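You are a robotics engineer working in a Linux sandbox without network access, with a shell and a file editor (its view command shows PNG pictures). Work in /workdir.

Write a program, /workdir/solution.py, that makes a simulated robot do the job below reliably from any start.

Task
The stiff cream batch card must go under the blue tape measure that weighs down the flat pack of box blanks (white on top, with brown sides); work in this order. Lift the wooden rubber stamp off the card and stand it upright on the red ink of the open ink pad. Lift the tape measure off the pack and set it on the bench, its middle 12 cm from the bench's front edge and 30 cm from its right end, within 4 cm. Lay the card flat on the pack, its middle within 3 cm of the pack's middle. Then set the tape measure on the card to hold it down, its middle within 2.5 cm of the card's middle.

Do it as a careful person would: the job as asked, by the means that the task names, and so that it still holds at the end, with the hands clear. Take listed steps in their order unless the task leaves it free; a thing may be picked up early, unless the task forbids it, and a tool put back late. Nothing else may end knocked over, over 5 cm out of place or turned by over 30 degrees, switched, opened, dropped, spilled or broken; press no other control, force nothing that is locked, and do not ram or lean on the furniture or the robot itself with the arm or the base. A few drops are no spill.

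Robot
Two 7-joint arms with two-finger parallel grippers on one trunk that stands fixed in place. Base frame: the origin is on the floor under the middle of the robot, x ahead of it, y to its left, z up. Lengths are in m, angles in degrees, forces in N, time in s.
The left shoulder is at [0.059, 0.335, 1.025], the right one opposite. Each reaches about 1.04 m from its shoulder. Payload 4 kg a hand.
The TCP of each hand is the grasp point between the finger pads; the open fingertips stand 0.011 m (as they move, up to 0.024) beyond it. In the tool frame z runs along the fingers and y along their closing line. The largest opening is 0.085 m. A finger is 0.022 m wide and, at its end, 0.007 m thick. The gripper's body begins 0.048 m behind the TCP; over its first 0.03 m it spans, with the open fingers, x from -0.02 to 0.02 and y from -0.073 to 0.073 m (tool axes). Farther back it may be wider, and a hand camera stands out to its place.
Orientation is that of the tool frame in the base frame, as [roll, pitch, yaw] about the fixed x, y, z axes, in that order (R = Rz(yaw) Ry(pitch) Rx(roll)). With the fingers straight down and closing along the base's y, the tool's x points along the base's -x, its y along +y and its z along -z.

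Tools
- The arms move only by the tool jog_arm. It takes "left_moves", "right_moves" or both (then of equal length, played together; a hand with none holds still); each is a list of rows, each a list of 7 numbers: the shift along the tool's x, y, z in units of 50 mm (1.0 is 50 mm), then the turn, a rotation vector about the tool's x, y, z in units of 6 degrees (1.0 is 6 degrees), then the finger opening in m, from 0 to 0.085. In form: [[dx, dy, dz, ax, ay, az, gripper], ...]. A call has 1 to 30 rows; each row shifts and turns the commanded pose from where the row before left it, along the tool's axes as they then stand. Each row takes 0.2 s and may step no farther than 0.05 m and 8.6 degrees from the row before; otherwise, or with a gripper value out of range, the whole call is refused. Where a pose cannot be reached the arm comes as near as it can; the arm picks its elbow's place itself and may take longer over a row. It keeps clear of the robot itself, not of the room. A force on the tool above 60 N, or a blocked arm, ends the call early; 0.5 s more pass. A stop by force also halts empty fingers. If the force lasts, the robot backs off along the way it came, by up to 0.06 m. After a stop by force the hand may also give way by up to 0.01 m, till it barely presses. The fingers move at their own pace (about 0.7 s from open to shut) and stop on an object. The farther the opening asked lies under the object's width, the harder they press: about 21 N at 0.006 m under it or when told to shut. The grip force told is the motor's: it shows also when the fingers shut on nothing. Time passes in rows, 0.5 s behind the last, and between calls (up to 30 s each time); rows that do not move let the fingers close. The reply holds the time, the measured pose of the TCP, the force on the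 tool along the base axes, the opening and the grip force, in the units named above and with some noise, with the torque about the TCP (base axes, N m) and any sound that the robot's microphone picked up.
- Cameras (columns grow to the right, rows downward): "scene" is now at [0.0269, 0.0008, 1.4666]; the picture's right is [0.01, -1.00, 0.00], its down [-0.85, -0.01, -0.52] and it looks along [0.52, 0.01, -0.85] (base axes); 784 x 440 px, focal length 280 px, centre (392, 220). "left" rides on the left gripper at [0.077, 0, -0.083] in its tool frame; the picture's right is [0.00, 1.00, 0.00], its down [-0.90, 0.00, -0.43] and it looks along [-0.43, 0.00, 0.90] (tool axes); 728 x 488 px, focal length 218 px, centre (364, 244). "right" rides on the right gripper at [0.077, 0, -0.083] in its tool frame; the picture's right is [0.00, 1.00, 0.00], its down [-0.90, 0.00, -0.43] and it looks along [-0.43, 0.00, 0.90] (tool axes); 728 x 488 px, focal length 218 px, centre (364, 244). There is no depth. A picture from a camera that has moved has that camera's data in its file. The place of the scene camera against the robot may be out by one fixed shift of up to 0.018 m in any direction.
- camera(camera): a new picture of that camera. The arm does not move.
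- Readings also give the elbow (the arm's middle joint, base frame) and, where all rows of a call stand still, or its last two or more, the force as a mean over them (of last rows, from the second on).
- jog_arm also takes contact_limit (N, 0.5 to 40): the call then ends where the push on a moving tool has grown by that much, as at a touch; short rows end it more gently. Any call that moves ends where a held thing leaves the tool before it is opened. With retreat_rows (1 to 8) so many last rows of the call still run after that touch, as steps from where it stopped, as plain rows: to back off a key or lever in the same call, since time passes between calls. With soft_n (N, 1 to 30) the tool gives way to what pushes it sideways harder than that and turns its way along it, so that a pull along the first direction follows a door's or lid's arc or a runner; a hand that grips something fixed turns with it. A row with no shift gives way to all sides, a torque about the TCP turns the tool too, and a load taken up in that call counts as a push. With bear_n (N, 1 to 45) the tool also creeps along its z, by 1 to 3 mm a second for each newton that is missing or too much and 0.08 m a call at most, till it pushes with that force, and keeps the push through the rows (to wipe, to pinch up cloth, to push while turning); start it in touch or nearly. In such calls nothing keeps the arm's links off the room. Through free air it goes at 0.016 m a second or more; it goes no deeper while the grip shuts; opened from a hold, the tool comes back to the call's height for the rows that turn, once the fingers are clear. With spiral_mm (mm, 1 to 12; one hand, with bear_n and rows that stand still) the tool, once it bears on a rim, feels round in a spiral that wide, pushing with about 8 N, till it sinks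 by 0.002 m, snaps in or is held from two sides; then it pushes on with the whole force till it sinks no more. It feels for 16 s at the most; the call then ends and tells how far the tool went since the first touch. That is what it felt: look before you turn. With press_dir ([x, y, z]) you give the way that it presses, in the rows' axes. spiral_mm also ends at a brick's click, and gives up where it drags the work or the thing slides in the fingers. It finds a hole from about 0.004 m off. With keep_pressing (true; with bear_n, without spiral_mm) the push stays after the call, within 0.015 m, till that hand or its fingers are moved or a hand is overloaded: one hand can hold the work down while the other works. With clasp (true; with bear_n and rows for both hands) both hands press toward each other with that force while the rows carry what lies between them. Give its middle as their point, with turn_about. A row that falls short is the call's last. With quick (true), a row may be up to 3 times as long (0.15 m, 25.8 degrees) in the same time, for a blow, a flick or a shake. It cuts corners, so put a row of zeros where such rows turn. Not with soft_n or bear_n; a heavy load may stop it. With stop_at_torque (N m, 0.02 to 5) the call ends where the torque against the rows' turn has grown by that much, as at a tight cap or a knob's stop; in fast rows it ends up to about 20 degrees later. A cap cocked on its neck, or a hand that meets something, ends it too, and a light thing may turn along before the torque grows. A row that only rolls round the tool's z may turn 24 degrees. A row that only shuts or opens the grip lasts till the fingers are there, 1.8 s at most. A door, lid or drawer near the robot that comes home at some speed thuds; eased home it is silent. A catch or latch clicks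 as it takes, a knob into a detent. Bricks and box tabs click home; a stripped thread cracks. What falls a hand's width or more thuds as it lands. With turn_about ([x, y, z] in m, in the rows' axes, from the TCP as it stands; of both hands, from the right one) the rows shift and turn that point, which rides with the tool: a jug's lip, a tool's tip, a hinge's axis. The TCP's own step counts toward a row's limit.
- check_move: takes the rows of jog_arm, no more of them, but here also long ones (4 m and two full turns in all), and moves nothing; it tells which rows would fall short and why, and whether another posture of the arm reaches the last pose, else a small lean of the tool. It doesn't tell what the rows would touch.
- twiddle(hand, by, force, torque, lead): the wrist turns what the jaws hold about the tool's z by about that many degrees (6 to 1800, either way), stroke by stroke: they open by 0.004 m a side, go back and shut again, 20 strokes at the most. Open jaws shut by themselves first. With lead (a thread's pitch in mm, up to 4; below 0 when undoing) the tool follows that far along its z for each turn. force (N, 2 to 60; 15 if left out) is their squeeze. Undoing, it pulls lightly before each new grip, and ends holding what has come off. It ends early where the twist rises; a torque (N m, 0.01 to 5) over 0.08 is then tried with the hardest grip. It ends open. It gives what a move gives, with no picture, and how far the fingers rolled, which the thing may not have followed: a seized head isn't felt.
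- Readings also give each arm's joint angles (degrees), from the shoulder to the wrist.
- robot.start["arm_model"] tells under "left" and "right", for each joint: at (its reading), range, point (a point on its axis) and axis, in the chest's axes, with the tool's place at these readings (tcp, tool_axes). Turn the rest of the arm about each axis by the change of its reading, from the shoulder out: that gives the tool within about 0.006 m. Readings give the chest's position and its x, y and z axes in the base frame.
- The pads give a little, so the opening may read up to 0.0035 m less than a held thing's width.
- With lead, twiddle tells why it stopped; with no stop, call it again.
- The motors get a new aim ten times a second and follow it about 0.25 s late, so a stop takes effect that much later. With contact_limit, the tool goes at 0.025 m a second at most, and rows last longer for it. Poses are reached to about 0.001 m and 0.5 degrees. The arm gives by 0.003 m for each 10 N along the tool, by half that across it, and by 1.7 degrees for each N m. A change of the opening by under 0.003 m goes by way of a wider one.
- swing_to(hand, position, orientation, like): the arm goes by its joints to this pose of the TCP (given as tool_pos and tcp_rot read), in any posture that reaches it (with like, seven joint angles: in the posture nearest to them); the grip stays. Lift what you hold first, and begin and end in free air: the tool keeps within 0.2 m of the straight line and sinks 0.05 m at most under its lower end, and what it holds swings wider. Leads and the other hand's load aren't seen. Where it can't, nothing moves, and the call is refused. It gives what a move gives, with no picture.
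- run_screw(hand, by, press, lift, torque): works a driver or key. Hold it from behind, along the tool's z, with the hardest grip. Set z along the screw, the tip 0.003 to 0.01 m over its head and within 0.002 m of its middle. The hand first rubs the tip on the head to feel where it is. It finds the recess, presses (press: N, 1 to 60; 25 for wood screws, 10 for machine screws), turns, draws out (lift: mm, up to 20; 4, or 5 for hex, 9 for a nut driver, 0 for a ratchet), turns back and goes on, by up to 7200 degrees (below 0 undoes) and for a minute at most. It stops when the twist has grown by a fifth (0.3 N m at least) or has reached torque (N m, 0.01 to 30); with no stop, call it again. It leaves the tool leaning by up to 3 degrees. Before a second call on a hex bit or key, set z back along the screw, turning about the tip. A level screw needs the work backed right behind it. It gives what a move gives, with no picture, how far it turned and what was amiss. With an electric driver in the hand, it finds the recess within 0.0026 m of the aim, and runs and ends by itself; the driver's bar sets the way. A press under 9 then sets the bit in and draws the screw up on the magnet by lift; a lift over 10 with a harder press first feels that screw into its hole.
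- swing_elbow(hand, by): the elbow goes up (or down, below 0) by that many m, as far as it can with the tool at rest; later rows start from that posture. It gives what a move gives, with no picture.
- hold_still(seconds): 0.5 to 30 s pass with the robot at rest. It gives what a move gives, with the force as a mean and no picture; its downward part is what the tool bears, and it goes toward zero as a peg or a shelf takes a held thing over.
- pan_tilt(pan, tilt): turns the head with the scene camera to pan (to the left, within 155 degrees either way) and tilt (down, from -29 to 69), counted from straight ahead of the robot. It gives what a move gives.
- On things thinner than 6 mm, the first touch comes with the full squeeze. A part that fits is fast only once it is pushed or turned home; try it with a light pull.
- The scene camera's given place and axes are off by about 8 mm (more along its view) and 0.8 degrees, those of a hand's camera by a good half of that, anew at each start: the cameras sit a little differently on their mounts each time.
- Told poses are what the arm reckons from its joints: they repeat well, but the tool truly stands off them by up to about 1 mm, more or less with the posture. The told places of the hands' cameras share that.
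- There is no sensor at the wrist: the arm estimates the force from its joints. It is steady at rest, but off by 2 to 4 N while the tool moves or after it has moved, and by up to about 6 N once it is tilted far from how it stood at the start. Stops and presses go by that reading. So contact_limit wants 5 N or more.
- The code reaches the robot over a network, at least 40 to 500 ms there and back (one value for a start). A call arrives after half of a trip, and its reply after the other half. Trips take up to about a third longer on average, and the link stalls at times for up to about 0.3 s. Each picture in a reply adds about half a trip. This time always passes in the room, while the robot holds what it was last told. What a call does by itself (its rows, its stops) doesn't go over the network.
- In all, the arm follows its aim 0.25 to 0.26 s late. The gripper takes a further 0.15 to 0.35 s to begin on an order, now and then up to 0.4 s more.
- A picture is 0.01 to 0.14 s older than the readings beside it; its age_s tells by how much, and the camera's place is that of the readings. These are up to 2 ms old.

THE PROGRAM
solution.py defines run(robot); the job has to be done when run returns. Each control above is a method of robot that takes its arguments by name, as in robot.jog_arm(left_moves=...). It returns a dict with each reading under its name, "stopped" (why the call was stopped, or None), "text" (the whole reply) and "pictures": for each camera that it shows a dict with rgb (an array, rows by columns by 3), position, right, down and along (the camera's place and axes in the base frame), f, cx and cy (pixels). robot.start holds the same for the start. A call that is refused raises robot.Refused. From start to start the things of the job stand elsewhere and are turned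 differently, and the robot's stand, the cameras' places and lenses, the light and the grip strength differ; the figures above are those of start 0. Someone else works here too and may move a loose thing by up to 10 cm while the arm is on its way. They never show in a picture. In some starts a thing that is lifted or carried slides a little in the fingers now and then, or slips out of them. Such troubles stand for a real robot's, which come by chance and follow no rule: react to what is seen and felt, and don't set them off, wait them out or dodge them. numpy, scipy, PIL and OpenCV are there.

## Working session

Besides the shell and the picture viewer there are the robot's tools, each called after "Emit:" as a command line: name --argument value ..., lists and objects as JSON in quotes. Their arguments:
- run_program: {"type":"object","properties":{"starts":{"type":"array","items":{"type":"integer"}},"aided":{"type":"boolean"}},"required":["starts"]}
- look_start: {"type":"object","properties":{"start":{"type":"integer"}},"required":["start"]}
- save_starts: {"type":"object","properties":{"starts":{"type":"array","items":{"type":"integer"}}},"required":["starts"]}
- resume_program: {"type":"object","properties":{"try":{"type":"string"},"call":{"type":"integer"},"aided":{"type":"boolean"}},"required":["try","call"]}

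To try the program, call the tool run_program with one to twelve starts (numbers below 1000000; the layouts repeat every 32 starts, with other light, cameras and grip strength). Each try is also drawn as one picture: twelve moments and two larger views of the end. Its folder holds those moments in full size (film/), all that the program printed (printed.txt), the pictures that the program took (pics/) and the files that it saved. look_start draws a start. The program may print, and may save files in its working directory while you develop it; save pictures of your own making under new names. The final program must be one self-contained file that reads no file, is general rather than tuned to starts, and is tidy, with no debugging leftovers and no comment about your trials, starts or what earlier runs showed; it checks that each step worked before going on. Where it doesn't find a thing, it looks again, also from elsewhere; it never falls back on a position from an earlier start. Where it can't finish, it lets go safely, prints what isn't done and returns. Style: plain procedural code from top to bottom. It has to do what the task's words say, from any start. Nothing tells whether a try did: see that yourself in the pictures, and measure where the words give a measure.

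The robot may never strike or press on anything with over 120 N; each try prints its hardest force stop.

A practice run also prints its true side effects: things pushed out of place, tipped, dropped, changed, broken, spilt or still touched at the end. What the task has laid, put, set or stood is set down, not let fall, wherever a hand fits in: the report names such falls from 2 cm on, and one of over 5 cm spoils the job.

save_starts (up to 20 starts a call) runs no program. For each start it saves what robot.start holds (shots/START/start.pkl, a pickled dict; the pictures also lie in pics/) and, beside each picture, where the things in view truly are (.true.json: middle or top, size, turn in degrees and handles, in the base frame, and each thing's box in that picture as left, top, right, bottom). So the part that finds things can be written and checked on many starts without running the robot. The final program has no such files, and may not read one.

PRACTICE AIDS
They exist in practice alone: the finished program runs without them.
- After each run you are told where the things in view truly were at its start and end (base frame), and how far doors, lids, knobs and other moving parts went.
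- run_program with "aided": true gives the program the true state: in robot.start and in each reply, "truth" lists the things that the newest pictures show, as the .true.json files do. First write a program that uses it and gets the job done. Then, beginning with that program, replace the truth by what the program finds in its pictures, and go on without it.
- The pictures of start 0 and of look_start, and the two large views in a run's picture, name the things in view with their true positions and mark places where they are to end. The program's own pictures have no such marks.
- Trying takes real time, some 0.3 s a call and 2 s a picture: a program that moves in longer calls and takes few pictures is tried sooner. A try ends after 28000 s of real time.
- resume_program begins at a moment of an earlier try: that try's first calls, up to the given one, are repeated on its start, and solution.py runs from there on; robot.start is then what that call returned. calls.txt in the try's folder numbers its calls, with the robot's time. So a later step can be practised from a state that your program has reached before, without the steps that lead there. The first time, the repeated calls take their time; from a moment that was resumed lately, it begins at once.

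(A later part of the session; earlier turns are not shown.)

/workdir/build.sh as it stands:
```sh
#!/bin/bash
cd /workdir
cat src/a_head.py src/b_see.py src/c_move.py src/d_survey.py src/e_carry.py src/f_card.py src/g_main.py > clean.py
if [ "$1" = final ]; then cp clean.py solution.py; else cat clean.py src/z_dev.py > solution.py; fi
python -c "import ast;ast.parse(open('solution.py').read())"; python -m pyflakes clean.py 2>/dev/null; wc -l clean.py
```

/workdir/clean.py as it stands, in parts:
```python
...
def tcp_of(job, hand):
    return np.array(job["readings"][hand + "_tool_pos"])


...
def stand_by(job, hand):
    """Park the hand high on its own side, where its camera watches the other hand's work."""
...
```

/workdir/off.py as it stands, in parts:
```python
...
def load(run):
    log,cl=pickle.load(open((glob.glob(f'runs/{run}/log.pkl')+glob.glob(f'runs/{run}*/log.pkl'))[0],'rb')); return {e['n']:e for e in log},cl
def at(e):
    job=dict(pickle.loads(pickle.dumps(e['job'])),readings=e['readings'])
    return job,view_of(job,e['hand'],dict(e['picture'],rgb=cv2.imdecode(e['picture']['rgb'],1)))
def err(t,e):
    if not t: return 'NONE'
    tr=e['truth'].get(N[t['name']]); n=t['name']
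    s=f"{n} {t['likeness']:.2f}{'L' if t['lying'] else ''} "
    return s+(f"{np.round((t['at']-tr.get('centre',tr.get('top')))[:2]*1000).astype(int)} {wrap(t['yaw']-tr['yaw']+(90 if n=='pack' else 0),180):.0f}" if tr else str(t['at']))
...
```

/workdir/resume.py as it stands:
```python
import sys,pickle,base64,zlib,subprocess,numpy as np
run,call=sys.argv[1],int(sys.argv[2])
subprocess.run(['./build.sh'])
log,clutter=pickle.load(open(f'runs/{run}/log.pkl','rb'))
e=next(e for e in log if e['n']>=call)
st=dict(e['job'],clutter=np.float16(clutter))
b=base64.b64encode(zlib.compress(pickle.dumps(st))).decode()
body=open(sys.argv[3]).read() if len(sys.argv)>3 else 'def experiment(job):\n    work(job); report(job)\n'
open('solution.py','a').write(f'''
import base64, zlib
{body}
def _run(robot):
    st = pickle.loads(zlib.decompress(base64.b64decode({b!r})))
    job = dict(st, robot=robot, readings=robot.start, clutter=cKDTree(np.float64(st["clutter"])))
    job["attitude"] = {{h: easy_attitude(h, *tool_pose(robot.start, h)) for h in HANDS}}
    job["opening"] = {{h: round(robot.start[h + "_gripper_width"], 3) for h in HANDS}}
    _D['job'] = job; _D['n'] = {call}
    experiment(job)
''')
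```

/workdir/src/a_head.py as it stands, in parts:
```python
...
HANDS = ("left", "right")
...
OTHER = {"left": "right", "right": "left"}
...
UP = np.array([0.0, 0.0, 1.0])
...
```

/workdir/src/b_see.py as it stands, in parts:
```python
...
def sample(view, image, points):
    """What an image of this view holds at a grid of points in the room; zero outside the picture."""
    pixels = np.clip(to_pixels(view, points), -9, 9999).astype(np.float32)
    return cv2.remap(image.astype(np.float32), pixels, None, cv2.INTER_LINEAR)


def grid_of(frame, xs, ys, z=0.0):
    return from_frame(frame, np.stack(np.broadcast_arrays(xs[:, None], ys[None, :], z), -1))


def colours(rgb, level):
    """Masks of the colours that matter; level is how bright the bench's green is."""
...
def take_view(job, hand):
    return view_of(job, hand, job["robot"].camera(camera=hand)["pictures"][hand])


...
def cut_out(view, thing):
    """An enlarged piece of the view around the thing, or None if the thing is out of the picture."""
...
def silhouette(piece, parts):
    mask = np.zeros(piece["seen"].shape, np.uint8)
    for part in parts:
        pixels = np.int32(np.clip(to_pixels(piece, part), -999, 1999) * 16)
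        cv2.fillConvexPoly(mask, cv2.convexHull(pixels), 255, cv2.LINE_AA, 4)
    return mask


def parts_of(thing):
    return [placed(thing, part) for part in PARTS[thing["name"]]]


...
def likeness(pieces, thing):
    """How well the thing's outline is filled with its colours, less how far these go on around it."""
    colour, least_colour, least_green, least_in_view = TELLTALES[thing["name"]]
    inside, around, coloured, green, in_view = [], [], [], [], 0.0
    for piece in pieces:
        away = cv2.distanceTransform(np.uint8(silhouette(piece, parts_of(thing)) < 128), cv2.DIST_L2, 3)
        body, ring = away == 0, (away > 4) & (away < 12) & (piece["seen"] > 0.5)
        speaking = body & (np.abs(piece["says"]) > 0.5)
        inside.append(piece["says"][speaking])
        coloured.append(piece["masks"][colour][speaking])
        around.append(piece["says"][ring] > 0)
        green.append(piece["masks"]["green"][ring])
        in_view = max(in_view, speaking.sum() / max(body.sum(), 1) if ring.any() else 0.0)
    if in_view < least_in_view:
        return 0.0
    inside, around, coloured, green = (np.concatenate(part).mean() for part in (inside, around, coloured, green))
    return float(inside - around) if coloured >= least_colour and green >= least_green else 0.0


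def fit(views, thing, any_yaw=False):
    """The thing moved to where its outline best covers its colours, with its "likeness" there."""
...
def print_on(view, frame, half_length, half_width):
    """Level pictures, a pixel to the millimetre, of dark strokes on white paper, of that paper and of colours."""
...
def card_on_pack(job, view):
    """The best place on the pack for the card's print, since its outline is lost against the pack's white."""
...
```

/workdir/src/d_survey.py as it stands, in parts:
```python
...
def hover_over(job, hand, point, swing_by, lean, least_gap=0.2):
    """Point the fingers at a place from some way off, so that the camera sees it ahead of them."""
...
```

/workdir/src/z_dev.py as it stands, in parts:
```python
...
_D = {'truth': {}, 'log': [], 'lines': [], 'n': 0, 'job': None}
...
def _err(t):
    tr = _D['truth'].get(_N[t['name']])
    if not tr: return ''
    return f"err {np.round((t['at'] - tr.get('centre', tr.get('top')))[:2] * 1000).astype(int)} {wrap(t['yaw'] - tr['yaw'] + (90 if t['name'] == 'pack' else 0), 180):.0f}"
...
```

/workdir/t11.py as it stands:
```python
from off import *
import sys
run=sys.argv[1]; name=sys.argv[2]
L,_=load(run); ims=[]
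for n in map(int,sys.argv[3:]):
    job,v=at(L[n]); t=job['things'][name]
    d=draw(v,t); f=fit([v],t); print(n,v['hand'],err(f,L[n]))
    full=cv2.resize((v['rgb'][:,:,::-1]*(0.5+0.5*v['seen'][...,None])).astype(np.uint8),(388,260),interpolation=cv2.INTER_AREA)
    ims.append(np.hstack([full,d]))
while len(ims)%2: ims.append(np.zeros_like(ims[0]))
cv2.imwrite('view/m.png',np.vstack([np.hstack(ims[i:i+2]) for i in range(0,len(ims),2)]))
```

```bash
cd /workdir; cat > ev.sh <<'E'
#!/bin/bash
# compact list of notable events
for d in "$@"; do echo "== $d"; grep -E 'STEP|STOPPED|REFUSED|SHORT|False|NONE [0-9]|carry NONE|LYING|text|check|calib' $d/trace.txt | sed -E 's/^\[([0-9]+) [0-9]+s\] +/\1 /; s/STEP //' | cut -c1-140 | paste -sd'|' ; done
E
chmod +x ev.sh; ./ev.sh runs/014*; grep -h truth runs/014_start{16,1,5}/trace.txt | cut -c1-100
```

```text
== runs/014_start1
27 calib 20 1.0 z 0.78|27 stand_stamp_on_ink|48 set_tape_aside|68 push_card_to_edge|83 lift_card_onto_pack|106 push_card_onto_pack|121 set_tape_on_card|132 STOPPED stopped in row 25 (right hand): the held thing left the tool; the commanded pose is now the measured one|140 set_tape_on_card
== runs/014_start16
18 calib 19 1.0 z 0.7806|18 stand_stamp_on_ink|41 set_tape_aside|63 push_card_to_edge|78 lift_card_onto_pack|101 push_card_onto_pack|116 set_tape_on_card|127 STOPPED stopped in row 26 (right hand): the held thing left the tool; the commanded pose is now the measured one|133 set_tape_on_card
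== runs/014_start2
18 calib 20 0.95 z 0.7813|18 stand_stamp_on_ink|39 set_tape_aside|62 push_card_to_edge|77 lift_card_onto_pack|99 push_card_onto_pack|114 set_tape_on_card
== runs/014_start3
19 calib 20 1.0 z 0.7797|19 stand_stamp_on_ink|40 set_tape_aside|64 push_card_to_edge|79 lift_card_onto_pack|101 push_card_onto_pack|116 set_tape_on_card
== runs/014_start4
26 calib 22 1.0 z 0.7822|26 stand_stamp_on_ink|47 set_tape_aside|70 push_card_to_edge|85 lift_card_onto_pack|107 push_card_onto_pack|122 set_tape_on_card
== runs/014_start5
19 calib 21 1.0 z 0.7781|19 stand_stamp_on_ink|40 set_tape_aside|62 push_card_to_edge|77 lift_card_onto_pack|99 push_card_onto_pack|114 set_tape_on_card
[29 65s]    truth rubber [ 0.838 -0.218  0.851] yaw 177.0 d [ 248 -138   31] tilt 1
[31 67s]    truth rubber [ 0.919 -0.246  0.852] yaw 179.0 d [ 81 -28   1] tilt 1
[39 78s]    truth rubber [ 0.92  -0.246  0.833] yaw 179.0 d [  1   0 -19] tilt 0
[61 124s]    truth tape m [ 0.623 -0.299  0.813] yaw -150.0 d [ -27 -459  -40] tilt 1
[78 148s]    truth batch  [ 0.513 -0.081  0.78 ] yaw -89.0 d [-77  -1   0] tilt 0
[91 175s]    truth batch  [0.58  0.038 0.87 ] yaw -89.0 d [ 67 119  90] tilt 0
[99 202s]    truth batch  [0.649 0.146 0.82 ] yaw -90.0 d [ 69 108 -50] tilt 0
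[114 232s]    truth batch  [0.649 0.183 0.82 ] yaw -90.0 d [ 0 37  0] tilt 0
[131 260s]    truth tape m [ 0.614 -0.082  0.813] yaw -133.0 d [ -9 217   0] tilt 1
[144 277s]    truth tape m [0.608 0.113 0.873] yaw -120.0 d [ -6 195  60] tilt 0
[146 280s]    truth tape m [0.651 0.183 0.873] yaw -118.0 d [43 70  0] tilt 0
[155 297s]    truth tape m [0.651 0.183 0.854] yaw -118.0 d [  0   0 -19] tilt 1
[38 74s]    truth rubber [ 0.636 -0.164  0.852] yaw -87.0 d [  96 -134   32] tilt 1
[40 76s]    truth rubber [ 0.705 -0.119  0.852] yaw -87.0 d [69 45  0] tilt 0
[48 86s]    truth rubber [ 0.706 -0.12   0.833] yaw -87.0 d [  1   0 -19] tilt 0
[66 114s]    truth tape m [ 0.577 -0.234  0.813] yaw -150.0 d [ -23 -444  -40] tilt 1
[83 137s]    truth batch  [ 0.46  -0.028  0.78 ] yaw -91.0 d [-80   2   0] tilt 0
[95 163s]    truth batch  [0.532 0.089 0.87 ] yaw -91.0 d [ 72 117  90] tilt 1
[103 191s]    truth batch  [0.6   0.195 0.82 ] yaw -90.0 d [ 68 106 -50] tilt 0
[119 218s]    truth batch  [0.601 0.233 0.82 ] yaw -91.0 d [ 1 38  0] tilt 0
[137 252s]    truth tape m [ 0.569 -0.012  0.813] yaw -136.0 d [ -8 222   0] tilt 1
[151 273s]    truth tape m [0.562 0.167 0.871] yaw -122.0 d [ -7 179  58] tilt 3
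[153 277s]    truth tape m [0.602 0.234 0.872] yaw -121.0 d [40 67  1] tilt 3
[163 294s]    truth tape m [0.6   0.235 0.854] yaw -121.0 d [ -2   1 -18] tilt 1
[30 68s]    truth rubber [ 0.657 -0.034  0.852] yaw -103.0 d [67 -4 32] tilt 1
[32 70s]    truth rubber [ 0.733 -0.01   0.853] yaw -103.0 d [76 24  1] tilt 0
[40 80s]    truth rubber [ 0.732 -0.011  0.833] yaw -103.0 d [ -1  -1 -20] tilt 0
[60 120s]    truth tape m [ 0.622 -0.252  0.813] yaw -60.0 d [ -28 -462  -40] tilt 1
[77 144s]    truth batch  [ 0.513 -0.029  0.78 ] yaw -90.0 d [-77   1   0] tilt 0
[89 172s]    truth batch  [0.582 0.088 0.869] yaw -90.0 d [ 69 117  89] tilt 0
[97 202s]    truth batch  [0.651 0.196 0.82 ] yaw -90.0 d [ 69 108 -49] tilt 0
[105 217s]    truth batch  [0.648 0.263 0.82 ] yaw -90.0 d [-3 67  0] tilt 0
[127 260s]    truth tape m [0.606 0.331 0.874] yaw -60.0 d [-16 583  61] tilt 1
[129 263s]    truth tape m [0.649 0.26  0.873] yaw -60.0 d [ 43 -71  -1] tilt 0
[137 277s]    truth tape m [0.648 0.261 0.854] yaw -60.0 d [ -1   0 -19] tilt 1
```

Emit:
run_program --starts '[38,40,41,42,43,44,46,47,49,50]' --aided true

```text
start 38: the program ran to its end; ended at 331 s after 142 calls; force stops 0; side effects: none; picture: runs/015_start38/film.png
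truly, at the start (base frame, m): rubber stamp middle [0.59, -0.03, 0.82], turned -90.0 degrees; pad top [0.725, -0.133, 0.794], turned -83.0 degrees; tape measure middle [0.65, 0.21, 0.853], turned -90.0 degrees; checking bench top top [0.64, 0.3, 0.78], turned -90.0 degrees; batch card middle [0.59, -0.03, 0.78], turned -90.0 degrees; pack of box blanks middle [0.65, 0.25, 0.8], turned 0.0 degrees; ink pad middle [0.761, -0.128, 0.788], turned -83.0 degrees; sponge middle [0.83, -0.38, 0.796]
truly, at the end (base frame, m): rubber stamp middle [0.724, -0.132, 0.833], turned -83.0 degrees; pad top [0.725, -0.133, 0.794], turned -83.0 degrees; tape measure middle [0.65, 0.232, 0.854], turned -59.0 degrees; checking bench top top [0.64, 0.3, 0.78], turned -90.0 degrees; batch card middle [0.649, 0.233, 0.82], turned -90.0 degrees; pack of box blanks middle [0.65, 0.25, 0.8], turned 0.0 degrees; light bulb middle [0.819, 0.477, 0.83], turned -70.0 degrees; light bulb middle [0.819, 0.539, 0.83], turned -90.0 degrees
truly, parts that move: sample box flap turns from 0 (shut) to 150 (open) degrees: -0 at the start, -0 to -0 on the way, -0 at the end; empty bulb box flap turns from 0 (shut) to 150 (open) degrees: 125 at the start, 125 to 125 on the way, 125 at the end; empty bulb box flap turns from 0 (shut) to 150 (open) degrees: 125 at the start, 125 to 125 on the way, 125 at the end; empty bulb box flap turns from 0 (shut) to 150 (open) degrees: 125 at the start, 125 to 125 on the way, 125 at the end; voltage dial turns from 0 (shut) to 120 (open) degrees: 60 at the start, 60 to 60 on the way, 60 at the end; print button slides from 0 (shut) to 4 (open) mm: -0 at the start, -0 to -0 on the way, -0 at the end
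Done.
6 steps [142 331s] END cpu 23

start 40: the program ran to its end; ended at 363 s after 185 calls; force stops 0; side effects: none; picture: runs/015_start40/film.png
truly, at the start (base frame, m): rubber stamp middle [0.59, -0.08, 0.82], turned -90.0 degrees; pad top [0.779, -0.017, 0.794], turned -178.0 degrees; tape measure middle [0.65, 0.16, 0.853], turned -90.0 degrees; checking bench top top [0.64, 0.25, 0.78], turned -90.0 degrees; batch card middle [0.59, -0.08, 0.78], turned -90.0 degrees; pack of box blanks middle [0.65, 0.2, 0.8], turned 0.0 degrees; sample box flap middle [0.817, 0.08, 0.876], turned to -0.0 degrees (shut 0.0, open 150.0); empty bulb box flap middle [0.863, 0.24, 0.901], turned to 125.0 degrees (shut 0.0, open 150.0); empty bulb box middle [0.82, 0.24, 0.828], turned -90.0 degrees; empty bulb box flap middle [0.863, 0.16, 0.901], turned to 125.0 degrees (shut 0.0, open 150.0); empty bulb box middle [0.82, 0.16, 0.828], turned -90.0 degrees; sample box middle [0.82, 0.08, 0.828], turned -90.0 degrees; light bulb middle [0.819, 0.427, 0.83], turned -70.0 degrees
truly, at the end (base frame, m): rubber stamp middle [0.782, -0.017, 0.833], turned -178.0 degrees; pad top [0.779, -0.017, 0.794], turned -178.0 degrees; tape measure middle [0.652, 0.184, 0.854], turned -120.0 degrees; checking bench top top [0.64, 0.25, 0.78], turned -90.0 degrees; batch card middle [0.651, 0.184, 0.82], turned -90.0 degrees; pack of box blanks middle [0.65, 0.2, 0.8], turned 0.0 degrees; light bulb middle [0.819, 0.427, 0.83], turned -70.0 degrees; light bulb middle [0.819, 0.489, 0.83], turned -90.0 degrees; light bulb middle [0.819, 0.551, 0.83], turned -110.0 degrees
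truly, parts that move: sample box flap turns from 0 (shut) to 150 (open) degrees: -0 at the start, -0 to -0 on the way, -0 at the end; empty bulb box flap turns from 0 (shut) to 150 (open) degrees: 125 at the start, 125 to 125 on the way, 125 at the end; empty bulb box flap turns from 0 (shut) to 150 (open) degrees: 125 at the start, 125 to 125 on the way, 125 at the end; empty bulb box flap turns from 0 (shut) to 150 (open) degrees: 125 at the start, 125 to 125 on the way, 125 at the end; print button slides from 0 (shut) to 4 (open) mm: -0 at the start, -0 to -0 on the way, -0 at the end; printer lid turns from 0 (shut) to 100 (open) degrees: -0 at the start, -0 to -0 on the way, -0 at the end; voltage dial turns from 0 (shut) to 120 (open) degrees: 60 at the start, 60 to 60 on the way, 60 at the end
Done.
9 steps [185 363s] END cpu 23

start 41: the program ran to its end; ended at 148 s after 76 calls; force stops 0; side effects: none; picture: runs/015_start41/film.png
truly, at the start (base frame, m): rubber stamp middle [0.64, -0.08, 0.82], turned -90.0 degrees; pad top [0.884, -0.248, 0.794], turned -50.0 degrees; tape measure middle [0.7, 0.16, 0.853], turned -90.0 degrees; checking bench top top [0.69, 0.25, 0.78], turned -90.0 degrees; batch card middle [0.64, -0.08, 0.78], turned -90.0 degrees; pack of box blanks middle [0.7, 0.2, 0.8], turned 0.0 degrees
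truly, at the end (base frame, m): rubber stamp middle [0.886, -0.248, 0.833], turned -50.0 degrees; pad top [0.884, -0.248, 0.794], turned -50.0 degrees; tape measure middle [0.7, 0.16, 0.853], turned -90.0 degrees; checking bench top top [0.69, 0.25, 0.78], turned -90.0 degrees; batch card middle [0.64, -0.08, 0.78], turned -90.0 degrees; pack of box blanks middle [0.7, 0.2, 0.8], turned 0.0 degrees
truly, parts that move: sample box flap turns from 0 (shut) to 150 (open) degrees: -0 at the start, -0 to -0 on the way, -0 at the end; empty bulb box flap turns from 0 (shut) to 150 (open) degrees: 125 at the start, 125 to 125 on the way, 125 at the end; empty bulb box flap turns from 0 (shut) to 150 (open) degrees: 125 at the start, 125 to 125 on the way, 125 at the end; empty bulb box flap turns from 0 (shut) to 150 (open) degrees: 125 at the start, 125 to 125 on the way, 125 at the end; print button slides from 0 (shut) to 4 (open) mm: -0 at the start, -0 to -0 on the way, -0 at the end; printer lid turns from 0 (shut) to 100 (open) degrees: -0 at the start, -0 to -0 on the way, -0 at the end
Stopped: could not set tape aside
Not done: the card on the pack; the tape measure on the card.
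8 steps [76 148s] END cpu 9

start 42: the program ran to its end; ended at 315 s after 142 calls; force stops 0; side effects: none; picture: runs/015_start42/film.png
truly, at the start (base frame, m): rubber stamp middle [0.59, -0.08, 0.82], turned -90.0 degrees; pad top [0.792, -0.28, 0.794], turned -69.0 degrees; tape measure middle [0.65, 0.16, 0.853], turned -90.0 degrees; checking bench top top [0.64, 0.25, 0.78], turned -90.0 degrees; batch card middle [0.59, -0.08, 0.78], turned -90.0 degrees; pack of box blanks middle [0.65, 0.2, 0.8], turned 0.0 degrees; ink pad middle [0.826, -0.267, 0.788], turned -69.0 degrees; sample box flap middle [0.817, 0.08, 0.876], turned to -0.0 degrees (shut 0.0, open 150.0)
truly, at the end (base frame, m): rubber stamp middle [0.792, -0.278, 0.833], turned -69.0 degrees; pad top [0.792, -0.28, 0.794], turned -69.0 degrees; tape measure middle [0.649, 0.183, 0.854], turned -120.0 degrees; checking bench top top [0.64, 0.25, 0.78], turned -90.0 degrees; batch card middle [0.649, 0.181, 0.82], turned -90.0 degrees; pack of box blanks middle [0.65, 0.2, 0.8], turned 0.0 degrees; light bulb middle [0.819, 0.427, 0.83], turned -70.0 degrees; light bulb middle [0.819, 0.489, 0.83], turned -90.0 degrees; light bulb middle [0.819, 0.551, 0.83], turned -110.0 degrees
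truly, parts that move: sample box flap turns from 0 (shut) to 150 (open) degrees: -0 at the start, -0 to -0 on the way, -0 at the end; empty bulb box flap turns from 0 (shut) to 150 (open) degrees: 125 at the start, 125 to 125 on the way, 125 at the end; empty bulb box flap turns from 0 (shut) to 150 (open) degrees: 125 at the start, 125 to 125 on the way, 125 at the end; empty bulb box flap turns from 0 (shut) to 150 (open) degrees: 125 at the start, 125 to 125 on the way, 125 at the end; print button slides from 0 (shut) to 4 (open) mm: -0 at the start, -0 to -0 on the way, -0 at the end; voltage dial turns from 0 (shut) to 120 (open) degrees: 60 at the start, 60 to 60 on the way, 60 at the end
Done.
6 steps [142 314s] END cpu 22

start 43: the program ran to its end; ended at 318 s after 144 calls; force stops 0; side effects: none; picture: runs/015_start43/film.png
truly, at the start (base frame, m): rubber stamp middle [0.59, 0.02, 0.82], turned -90.0 degrees; pad top [0.866, -0.106, 0.794], turned 85.0 degrees; tape measure middle [0.65, 0.26, 0.853], turned -90.0 degrees; checking bench top top [0.64, 0.35, 0.78], turned -90.0 degrees; batch card middle [0.59, 0.02, 0.78], turned -90.0 degrees; pack of box blanks middle [0.65, 0.3, 0.8], turned 0.0 degrees; sample box flap middle [0.817, 0.18, 0.876], turned to -0.0 degrees (shut 0.0, open 150.0); empty bulb box middle [0.82, 0.26, 0.828], turned -90.0 degrees; empty bulb box middle [0.82, 0.34, 0.828], turned -90.0 degrees; empty bulb box flap middle [0.863, 0.26, 0.901], turned to 125.0 degrees (shut 0.0, open 150.0); empty bulb box flap middle [0.863, 0.34, 0.901], turned to 125.0 degrees (shut 0.0, open 150.0); sample box middle [0.82, 0.18, 0.828], turned -90.0 degrees
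truly, at the end (base frame, m): rubber stamp middle [0.869, -0.104, 0.833], turned -96.0 degrees; pad top [0.866, -0.106, 0.794], turned 85.0 degrees; tape measure middle [0.652, 0.28, 0.854], turned -60.0 degrees; checking bench top top [0.64, 0.35, 0.78], turned -90.0 degrees; batch card middle [0.651, 0.283, 0.82], turned -90.0 degrees; pack of box blanks middle [0.65, 0.3, 0.8], turned 0.0 degrees; light bulb middle [0.819, 0.527, 0.83], turned -70.0 degrees; empty bulb box flap middle [0.863, 0.34, 0.901], turned to 125.0 degrees (shut 0.0, open 150.0); empty bulb box middle [0.82, 0.34, 0.828], turned -90.0 degrees
truly, parts that move: sample box flap turns from 0 (shut) to 150 (open) degrees: -0 at the start, -0 to -0 on the way, -0 at the end; empty bulb box flap turns from 0 (shut) to 150 (open) degrees: 125 at the start, 125 to 125 on the way, 125 at the end; empty bulb box flap turns from 0 (shut) to 150 (open) degrees: 125 at the start, 125 to 125 on the way, 125 at the end; empty bulb box flap turns from 0 (shut) to 150 (open) degrees: 125 at the start, 125 to 125 on the way, 125 at the end; print button slides from 0 (shut) to 4 (open) mm: -0 at the start, -0 to -0 on the way, -0 at the end; voltage dial turns from 0 (shut) to 120 (open) degrees: 60 at the start, 60 to 60 on the way, 60 at the end
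Done.
6 steps [144 318s] END cpu 23

start 44: the program ran to its end; ended at 326 s after 150 calls; force stops 0; side effects: none; picture: runs/015_start44/film.png
truly, at the start (base frame, m): rubber stamp middle [0.59, -0.08, 0.82], turned -90.0 degrees; pad top [0.824, -0.222, 0.794], turned -95.0 degrees; tape measure middle [0.65, 0.16, 0.853], turned -90.0 degrees; checking bench top top [0.64, 0.25, 0.78], turned -90.0 degrees; batch card middle [0.59, -0.08, 0.78], turned -90.0 degrees; pack of box blanks middle [0.65, 0.2, 0.8], turned 0.0 degrees; sample box flap middle [0.817, 0.08, 0.876], turned to -0.0 degrees (shut 0.0, open 150.0); ink pad middle [0.86, -0.225, 0.788], turned -95.0 degrees; empty bulb box middle [0.82, 0.16, 0.828], turned -90.0 degrees; sample box middle [0.82, 0.08, 0.828], turned -90.0 degrees; empty bulb box flap middle [0.863, 0.16, 0.901], turned to 125.0 degrees (shut 0.0, open 150.0)
truly, at the end (base frame, m): rubber stamp middle [0.823, -0.22, 0.833], turned -95.0 degrees; pad top [0.824, -0.222, 0.794], turned -95.0 degrees; tape measure middle [0.648, 0.186, 0.854], turned -120.0 degrees; checking bench top top [0.64, 0.25, 0.78], turned -90.0 degrees; batch card middle [0.648, 0.182, 0.82], turned -90.0 degrees; pack of box blanks middle [0.65, 0.2, 0.8], turned 0.0 degrees; light bulb middle [0.819, 0.427, 0.83], turned -70.0 degrees; light bulb middle [0.819, 0.489, 0.83], turned -90.0 degrees; light bulb middle [0.819, 0.551, 0.83], turned -110.0 degrees
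truly, parts that move: sample box flap turns from 0 (shut) to 150 (open) degrees: -0 at the start, -0 to -0 on the way, -0 at the end; empty bulb box flap turns from 0 (shut) to 150 (open) degrees: 125 at the start, 125 to 125 on the way, 125 at the end; empty bulb box flap turns from 0 (shut) to 150 (open) degrees: 125 at the start, 125 to 125 on the way, 125 at the end; empty bulb box flap turns from 0 (shut) to 150 (open) degrees: 125 at the start, 125 to 125 on the way, 125 at the end; print button slides from 0 (shut) to 4 (open) mm: -0 at the start, -0 to -0 on the way, -0 at the end
Done.
7 steps [150 326s] END cpu 26

start 46: the program ran to its end; ended at 341 s after 161 calls; force stops 0; side effects: none; picture: runs/015_start46/film.png
truly, at the start (base frame, m): rubber stamp middle [0.59, 0.02, 0.82], turned -90.0 degrees; pad top [0.766, -0.007, 0.794], turned -29.0 degrees; tape measure middle [0.65, 0.26, 0.853], turned -90.0 degrees; checking bench top top [0.64, 0.35, 0.78], turned -90.0 degrees; batch card middle [0.59, 0.02, 0.78], turned -90.0 degrees; pack of box blanks middle [0.65, 0.3, 0.8], turned 0.0 degrees
truly, at the end (base frame, m): rubber stamp middle [0.766, -0.009, 0.833], turned -29.0 degrees; pad top [0.766, -0.007, 0.794], turned -29.0 degrees; tape measure middle [0.651, 0.284, 0.854], turned -61.0 degrees; checking bench top top [0.64, 0.35, 0.78], turned -90.0 degrees; batch card middle [0.652, 0.284, 0.82], turned -90.0 degrees; pack of box blanks middle [0.65, 0.3, 0.8], turned 0.0 degrees; light bulb middle [0.819, 0.527, 0.83], turned -70.0 degrees; empty bulb box flap middle [0.863, 0.34, 0.901], turned to 125.0 degrees (shut 0.0, open 150.0); empty bulb box middle [0.82, 0.34, 0.828], turned -90.0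 degrees
truly, parts that move: sample box flap turns from 0 (shut) to 150 (open) degrees: -0 at the start, -0 to -0 on the way, -0 at the end; empty bulb box flap turns from 0 (shut) to 150 (open) degrees: 125 at the start, 125 to 125 on the way, 125 at the end; empty bulb box flap turns from 0 (shut) to 150 (open) degrees: 125 at the start, 125 to 125 on the way, 125 at the end; empty bulb box flap turns from 0 (shut) to 150 (open) degrees: 125 at the start, 125 to 125 on the way, 125 at the end; print button slides from 0 (shut) to 4 (open) mm: -0 at the start, -0 to -0 on the way, -0 at the end; voltage dial turns from 0 (shut) to 120 (open) degrees: 60 at the start, 60 to 60 on the way, 60 at the end
Done.
8 steps [161 341s] END cpu 33

start 47: the program ran to its end; ended at 288 s after 121 calls; force stops 0; side effects: none; picture: runs/015_start47/film.png
truly, at the start (base frame, m): rubber stamp middle [0.59, -0.03, 0.82], turned -90.0 degrees; pad top [0.679, -0.353, 0.794], turned -172.0 degrees; tape measure middle [0.65, 0.21, 0.853], turned -90.0 degrees; checking bench top top [0.64, 0.3, 0.78], turned -90.0 degrees; batch card middle [0.59, -0.03, 0.78], turned -90.0 degrees; pack of box blanks middle [0.65, 0.25, 0.8], turned 0.0 degrees; sample box flap middle [0.817, 0.13, 0.876], turned to -0.0 degrees (shut 0.0, open 150.0); ink pad middle [0.684, -0.389, 0.788], turned -172.0 degrees; empty bulb box middle [0.82, 0.21, 0.828], turned -90.0 degrees; empty bulb box flap middle [0.863, 0.21, 0.901], turned to 125.0 degrees (shut 0.0, open 150.0); sample box middle [0.82, 0.13, 0.828], turned -90.0 degrees; empty bulb box middle [0.82, 0.29, 0.828], turned -90.0 degrees; empty bulb box flap middle [0.863, 0.29, 0.901], turned to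 125.0 degrees (shut 0.0, open 150.0)
truly, at the end (base frame, m): rubber stamp middle [0.682, -0.346, 0.833], turned -172.0 degrees; pad top [0.679, -0.353, 0.794], turned -172.0 degrees; tape measure middle [0.622, -0.257, 0.813], turned -150.0 degrees; checking bench top top [0.64, 0.3, 0.78], turned -90.0 degrees; batch card middle [0.651, 0.196, 0.82], turned -90.0 degrees; pack of box blanks middle [0.65, 0.25, 0.8], turned 0.0 degrees; ink pad middle [0.684, -0.389, 0.788], turned -172.0 degrees; light bulb middle [0.819, 0.477, 0.83], turned -70.0 degrees; light bulb middle [0.819, 0.539, 0.83], turned -90.0 degrees
truly, parts that move: sample box flap turns from 0 (shut) to 150 (open) degrees: -0 at the start, -0 to -0 on the way, -0 at the end; empty bulb box flap turns from 0 (shut) to 150 (open) degrees: 125 at the start, 125 to 125 on the way, 125 at the end; empty bulb box flap turns from 0 (shut) to 150 (open) degrees: 125 at the start, 125 to 125 on the way, 125 at the end; empty bulb box flap turns from 0 (shut) to 150 (open) degrees: 125 at the start, 125 to 125 on the way, 125 at the end; voltage dial turns from 0 (shut) to 120 (open) degrees: 60 at the start, 60 to 60 on the way, 60 at the end; print button slides from 0 (shut) to 4 (open) mm: -0 at the start, -0 to -0 on the way, -0 at the end
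Stopped: cannot see the card
Not done: the card on the pack; the tape measure on the card.
4 steps [121 288s] END cpu 30

start 49: the program ran to its end; ended at 308 s after 153 calls; force stops 0; side effects: none; picture: runs/015_start49/film.png
truly, at the start (base frame, m): rubber stamp middle [0.59, -0.08, 0.82], turned -90.0 degrees; pad top [0.748, -0.059, 0.794], turned -163.0 degrees; tape measure middle [0.65, 0.16, 0.853], turned -90.0 degrees; checking bench top top [0.64, 0.25, 0.78], turned -90.0 degrees; batch card middle [0.59, -0.08, 0.78], turned -90.0 degrees; pack of box blanks middle [0.65, 0.2, 0.8], turned 0.0 degrees
truly, at the end (base frame, m): rubber stamp middle [0.748, -0.059, 0.833], turned -161.0 degrees; pad top [0.748, -0.059, 0.794], turned -163.0 degrees; tape measure middle [0.657, 0.185, 0.854], turned -121.0 degrees; checking bench top top [0.64, 0.25, 0.78], turned -90.0 degrees; batch card middle [0.654, 0.183, 0.82], turned -91.0 degrees; pack of box blanks middle [0.65, 0.2, 0.8], turned 0.0 degrees; light bulb middle [0.819, 0.427, 0.83], turned -70.0 degrees; light bulb middle [0.819, 0.489, 0.83], turned -90.0 degrees; light bulb middle [0.819, 0.551, 0.83], turned -110.0 degrees
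truly, parts that move: sample box flap turns from 0 (shut) to 150 (open) degrees: -0 at the start, -0 to -0 on the way, -0 at the end; empty bulb box flap turns from 0 (shut) to 150 (open) degrees: 125 at the start, 125 to 125 on the way, 125 at the end; empty bulb box flap turns from 0 (shut) to 150 (open) degrees: 125 at the start, 125 to 125 on the way, 125 at the end; empty bulb box flap turns from 0 (shut) to 150 (open) degrees: 125 at the start, 125 to 125 on the way, 125 at the end; print button slides from 0 (shut) to 4 (open) mm: -0 at the start, -0 to -0 on the way, -0 at the end; printer lid turns from 0 (shut) to 100 (open) degrees: -0 at the start, -0 to -0 on the way, -0 at the end
Done.
6 steps [153 308s] END cpu 23

start 50: the program ran to its end; ended at 333 s after 154 calls; force stops 0; side effects: none; picture: runs/015_start50/film.png
truly, at the start (base frame, m): rubber stamp middle [0.59, -0.08, 0.82], turned -90.0 degrees; pad top [0.73, -0.241, 0.794], turned -162.0 degrees; tape measure middle [0.65, 0.16, 0.853], turned -90.0 degrees; checking bench top top [0.64, 0.25, 0.78], turned -90.0 degrees; batch card middle [0.59, -0.08, 0.78], turned -90.0 degrees; pack of box blanks middle [0.65, 0.2, 0.8], turned 0.0 degrees; sample box flap middle [0.817, 0.08, 0.876], turned to -0.0 degrees (shut 0.0, open 150.0); empty bulb box middle [0.82, 0.16, 0.828], turned -90.0 degrees; empty bulb box flap middle [0.863, 0.16, 0.901], turned to 125.0 degrees (shut 0.0, open 150.0); empty bulb box middle [0.82, 0.24, 0.828], turned -90.0 degrees; empty bulb box flap middle [0.863, 0.24, 0.901], turned to 125.0 degrees (shut 0.0, open 150.0); sample box middle [0.82, 0.08, 0.828], turned -90.0 degrees; light bulb middle [0.819, 0.427, 0.83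], turned -70.0 degrees
truly, at the end (base frame, m): rubber stamp middle [0.732, -0.241, 0.833], turned -164.0 degrees; pad top [0.73, -0.241, 0.794], turned -162.0 degrees; tape measure middle [0.649, 0.185, 0.854], turned -119.0 degrees; checking bench top top [0.64, 0.25, 0.78], turned -90.0 degrees; batch card middle [0.649, 0.183, 0.82], turned -90.0 degrees; pack of box blanks middle [0.65, 0.2, 0.8], turned 0.0 degrees; light bulb middle [0.819, 0.427, 0.83], turned -70.0 degrees; light bulb middle [0.819, 0.489, 0.83], turned -90.0 degrees; ink pad middle [0.742, -0.275, 0.788], turned -162.0 degrees; light bulb middle [0.819, 0.551, 0.83], turned -110.0 degrees
truly, parts that move: sample box flap turns from 0 (shut) to 150 (open) degrees: -0 at the start, -0 to -0 on the way, -0 at the end; empty bulb box flap turns from 0 (shut) to 150 (open) degrees: 125 at the start, 125 to 125 on the way, 125 at the end; empty bulb box flap turns from 0 (shut) to 150 (open) degrees: 125 at the start, 125 to 125 on the way, 125 at the end; empty bulb box flap turns from 0 (shut) to 150 (open) degrees: 125 at the start, 125 to 125 on the way, 125 at the end; print button slides from 0 (shut) to 4 (open) mm: -0 at the start, -0 to -0 on the way, -0 at the end; spray bottle trigger turns from 0 (shut) to 20 (open) degrees: -0 at the start, -0 to -0 on the way, -0 at the end
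Done.
7 steps [154 333s] END cpu 26
```

```bash
cd /workdir; ./ev.sh runs/015_start{40,41,44,46,47,49,50} | cut -c1-900; echo; grep -A40 -m1 'pinch' runs/015_start47/trace.txt | grep -v 'sight pack' | cut -c1-130; grep -A8 -m1 'STEP set_tape_aside' runs/015_start41/trace.txt | cut -c1-150
```

```text
== runs/015_start40
18 calib 21 1.0 z 0.7774|18 stand_stamp_on_ink|39 set_tape_aside|60 push_card_to_edge|69 push_card_to_edge|84 lift_card_onto_pack|106 push_card_onto_pack|121 set_tape_on_card|132 STOPPED stopped in row 18 (right hand): the held thing left the tool; the commanded pose is now the measured one|138 set_tape_on_card|148 STOPPED stopped in row 22 (right hand): the held thing left the tool; the commanded pose is now the measured one|156 set_tape_on_card
== runs/015_start41
18 calib 20 1.0 z 0.7804|18 stand_stamp_on_ink|39 set_tape_aside|43 pick_up False 0.0852|45 set_tape_aside|48 pick_up False 0.0852|50 set_tape_aside|53 pick_up False 0.0852|55 set_tape_aside|58 pick_up False 0.0852|60 set_tape_aside|63 pick_up False 0.0852|65 set_tape_aside|68 pick_up False 0.0852|70 set_tape_aside|73 pick_up False 0.0852
== runs/015_start44
19 calib 20 1.0 z 0.7806|19 stand_stamp_on_ink|40 set_tape_aside|62 push_card_to_edge|73 STOPPED stopped in row 3 (right hand): the held thing left the tool; the commanded pose is now the measured one|77 lift_card_onto_pack|99 push_card_onto_pack|107 push_card_onto_pack|122 set_tape_on_card
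== runs/015_start46
18 calib 20 1.0 z 0.7789|18 stand_stamp_on_ink|39 set_tape_aside|61 push_card_to_edge|71 push_card_to_edge|86 lift_card_onto_pack|108 push_card_onto_pack|116 push_card_onto_pack|135 set_tape_on_card
== runs/015_start47
18 calib 18 0.94 z 0.7794|18 stand_stamp_on_ink|39 set_tape_aside|61 push_card_to_edge|76 lift_card_onto_pack
== runs/015_start49
28 calib 21 1.0 z 0.7761|28 stand_stamp_on_ink|51 set_tape_aside|72 push_card_to_edge|87 lift_card_onto_pack|109 push_card_onto_pack|124 set_tape_on_card
== runs/015_start50
19 calib 21 1.0 z 0.78|19 stand_stamp_on_ink|40 set_tape_aside|62 push_card_to_edge|77 lift_card_onto_pack|101 push_card_onto_pack|109 push_card_onto_pack|124 set_tape_on_card

[86 178s]    pinch True 0.0004 [-1.1, -2.5, -0.4]
[86 178s]    lay [0.613 0.143 0.856] [-22.   5.  76.] card [ 0.511 -0.029  0.779] 90 0.99 err [0 1] 0
[88 182s]    truth batch  [0.579 0.089 0.869] yaw -89.0 d [ 68 119  89] tilt 0
[88 182s]    lay [0.613 0.14  0.854] [-21.   5.  76.] card [0.579 0.09  0.869] 90 1.0 err [0 1] -1
[94 210s]    swing right True [-30.   7.  11. 107. -45.  67. 100.]
[96 213s]    truth batch  [0.651 0.196 0.82 ] yaw -90.0 d [ 72 107 -49] tilt 0
[96 213s]    sight card left NONE
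[98 217s]    sight card 2 NONE
[100 225s]    sight card 2 NONE
[105 238s]    sight card 2 NONE
[108 247s]    sight card 2 NONE
[110 254s]    sight card 2 NONE
[115 268s]    sight card 2 NONE
[118 277s]    sight card 2 NONE
[120 283s]    sight card 2 NONE
[121 288s] END cpu 30
[39 84s] STEP set_tape_aside
[41 88s]    choose left 2.3 [ 88. -50.  -0.] [120. -50.   0.]
[43 92s]    sight tape left NONE
[43 92s]    pick_up False 0.0852
[45 96s]    sight pack left [0.7  0.2  0.78] 91 L=0.97 err [0 0] 1
[45 96s]    sight tape left [0.7  0.16 0.82] 90 L=0.90 err [0 0] 0
[45 96s] STEP set_tape_aside
[46 96s]    choose left 2.19 [ 90. -50.   0.] [120. -50.   0.]
[48 100s]    sight tape left NONE
```

```bash
cd /workdir; python t11.py 015_start41 tape 43 45; cp view/m.png view/m1.png; cat > t10.py <<'E'
from off import *
ims=[]
run=sys.argv[1]
L,_=load(run)
for n in map(int,sys.argv[2:]):
    job,v=at(L[n])
    pk=job['things']['pack']; top=dict(pk,at=pk['at']+0.04*UP)
    if L[n]['truth']['batch card']['centre'][2]<0.8: top=fit([v],job['things']['card'])
    s,b,c=print_on(v,top,130,80)
    g=sample(v,v['rgb'][:,:,::-1],grid_of(top,np.arange(-130,131)/1000,np.arange(-80,81)/1000))
    ims.append(np.vstack([np.uint8(g),np.dstack([np.uint8(np.clip(60*b+s*900+100*c*(k==2),0,255)) for k in range(3)])])); cv2.putText(ims[-1],str(n)+v['hand'],(2,12),0,0.4,(0,255,255))
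    if job['print'] is not None: print(n,err(card_on_pack(job,v),L[n]))
P=job['print']; x=np.zeros_like(ims[0]); x[:P.shape[0],:P.shape[1]]=np.uint8(np.clip(P*900,0,255))[...,None]; ims.append(x)
cv2.imwrite('view/m.png',cv2.resize(np.hstack(ims),None,fx=1.3,fy=1.3))
E
grep 'sight card' runs/015_start47/trace.txt | head -8; python t10.py 015_start47 61 76 96 98 100 108 110
```

```text
43 left tape 0.00 [-1  0] 0
45 left tape 0.90 [0 0] 0
[18 50s]    sight card 8 [ 0.59  -0.03   0.779] 90 L=0.95 err [0 0] 0
[61 128s]    sight card right [ 0.59  -0.03   0.779] 90 L=0.99 err [0 0] 0
[65 132s]    sight card 2 [ 0.588 -0.033  0.779] 90 L=0.96 err [-2 -3] 0
[68 136s]    sight card 2 [ 0.588 -0.033  0.779] 90 L=0.93 err [-2 -3] 0
[76 152s]    sight card right [ 0.511 -0.029  0.779] 90 L=0.99 err [0 1] 0
[82 170s]    sight card 2 [ 0.51  -0.031  0.779] 90 L=0.72 err [-1 -1] 0
[85 174s]    sight card 2 [ 0.51  -0.031  0.779] 90 L=0.74 err [-1 -1] 0
[96 213s]    sight card left NONE
76 card 0.52 [ 98 275] -6
96 card 0.21 [-17  56] 8
98 card 0.30 [-8 15] 14
100 card 0.31 [-7 16] 15
108 card 0.31 [-12  17] 10
110 card 0.31 [-12  17] 9
```

View /workdir/view/m1.png

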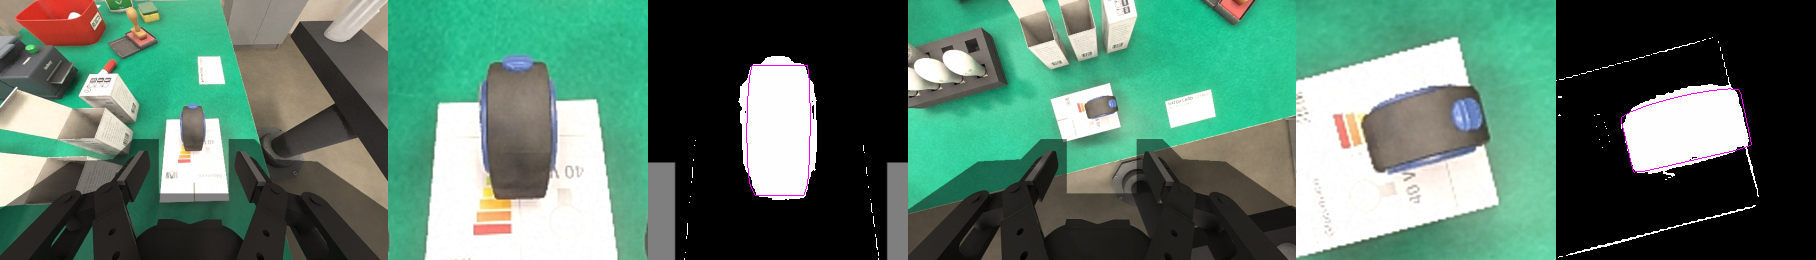

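View /workdir/view/m.png

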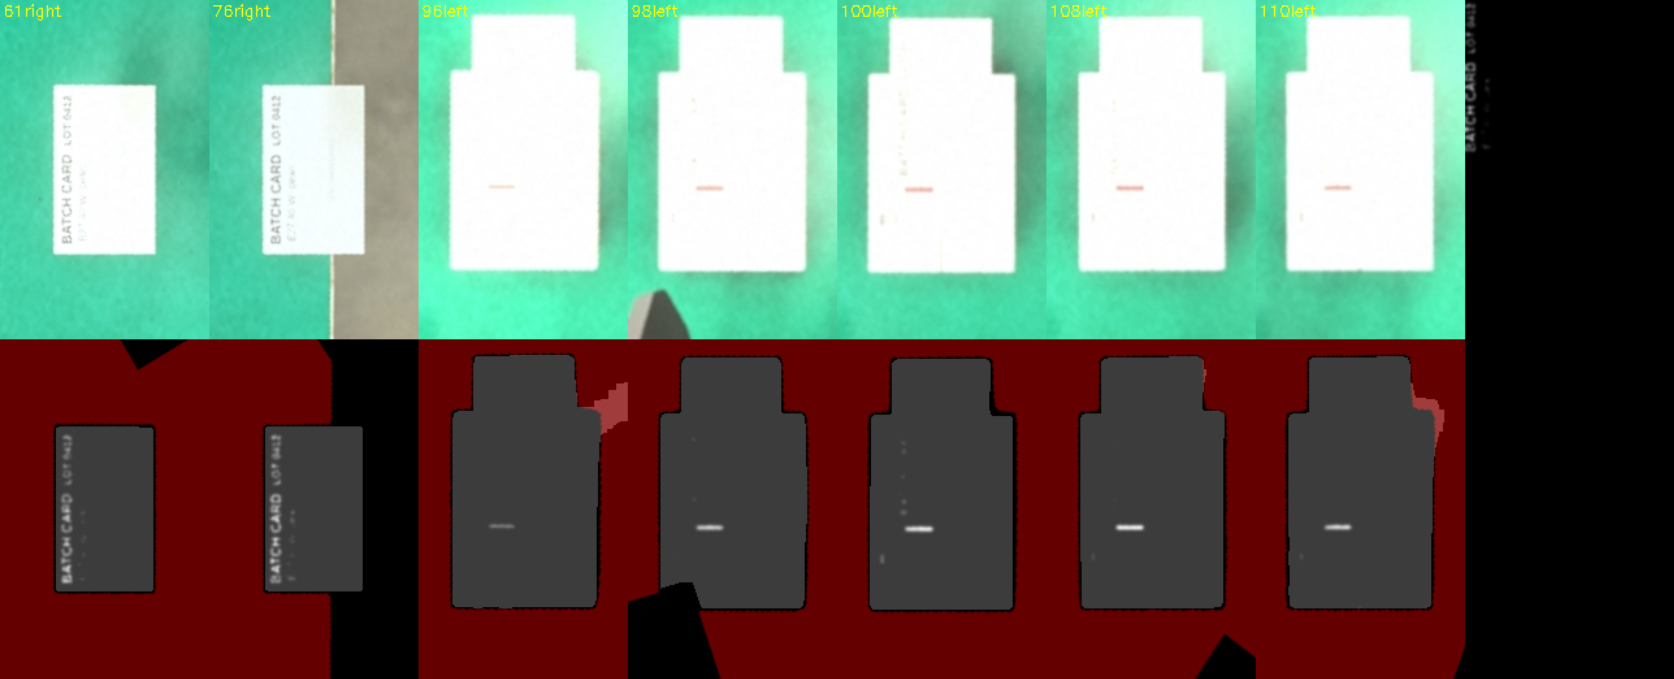

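```bash
cd /workdir; cat > t13.py <<'E'
from off import *
L,_=load('015_start41'); job,v=at(L[43]); t=fit([v],job['things']['tape']); p=cut_out(v,t)
body=silhouette(p,parts_of(t))>127
print('blue',p['masks']['blue'][body].mean(),'speaking',(abs(p['says'][body])>0.5).mean(),v['level'])
for run in sorted(glob.glob('runs/01[45]*')):
    L,_=load(run[5:]); out={'left':[],'right':[]}
    for n,e in L.items():
        rgb=cv2.imdecode(e['picture']['rgb'],1); g=colours(rgb,0.6)['green']
        if g.any(): out[e['hand']].append((np.median(rgb[g,1]),rgb.mean()))
    print(run[5:],*[f"{h} lvl {np.percentile([a for a,b in o],[10,50,90]).astype(int)} mean {np.percentile([b for a,b in o],[10,50,90]).astype(int)}" for h,o in out.items()])
E
python t13.py; cat > x2.py <<'E'
def experiment(job):
    pack = job["things"]["pack"]; at = pack["at"] + 0.04 * UP + [0, -0.04, 0]
    job["things"]["card"]["at"] = at
    for hand in HANDS:
        stand_by(job, OTHER[hand])
        for gap, lean in ((0.2, 20), (0.14, 20), (0.10, 20), (0.07, 20), (0.10, 35), (0.07, 35)):
            hover_over(job, hand, at, 0, lean, gap)
            v = take_view(job, hand); c = card_on_pack(job, v)
            print(hand, gap, lean, _D['n'], round(v['level'], 2), np.round(tcp_of(job, hand) - at, 3), round(c['likeness'], 2), _err(c), round(fit([v], pack)['likeness'], 2))
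E
python resume.py 015_start47 94 x2.py; sed -n 92,96p runs/015_start47/calls.txt | cut -c1-100
```

```text
blue 0.019331504115739587 speaking 1.0 0.7176470588235294
014_start1 left lvl [178 189 197] mean [109 115 124] right lvl [175 189 201] mean [109 119 125]
014_start16 left lvl [162 169 176] mean [104 108 115] right lvl [158 170 183] mean [ 98 106 119]
014_start2 left lvl [156 167 175] mean [ 95 103 110] right lvl [165 181 195] mean [105 114 127]
014_start3 left lvl [172 184 191] mean [105 116 123] right lvl [160 168 180] mean [ 98 106 114]
014_start4 left lvl [156 167 176] mean [ 98 105 115] right lvl [163 178 189] mean [100 107 118]
014_start5 left lvl [163 173 181] mean [104 111 119] right lvl [157 165 182] mean [102 107 116]
015_start38 left lvl [181 194 213] mean [115 120 134] right lvl [148 162 174] mean [ 92 104 110]
015_start40 left lvl [164 173 179] mean [103 110 114] right lvl [172 183 194] mean [100 109 122]
015_start41 left lvl [186 193 216] mean [122 125 136] right lvl [164 174 181] mean [109 113 119]
015_start42 left lvl [172 183 195] mean [106 115 122] right lvl [170 187 197] mean [108 118 127]
015_start43 left lvl [196 210 222] mean [121 130 140] right lvl [175 197 211] mean [120 130 138]
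015_start44 left lvl [165 179 198] mean [105 116 127] right lvl [173 191 197] mean [111 119 127]
015_start46 left lvl [184 197 211] mean [116 122 130] right lvl [159 169 174] mean [102 107 113]
015_start47 left lvl [204 225 240] mean [134 144 151] right lvl [152 199 209] mean [120 127 137]
015_start49 left lvl [181 194 200] mean [111 119 127] right lvl [175 192 206] mean [118 124 133]
015_start50 left lvl [185 199 205] mean [110 122 128] right lvl [175 192 203] mean [111 121 131]
1300 clean.py
92 198.1 s jog_arm
93 199.7 s jog_arm
94 209.9 s swing_to
95 212.7 s jog_arm
96 213.0 s camera
```

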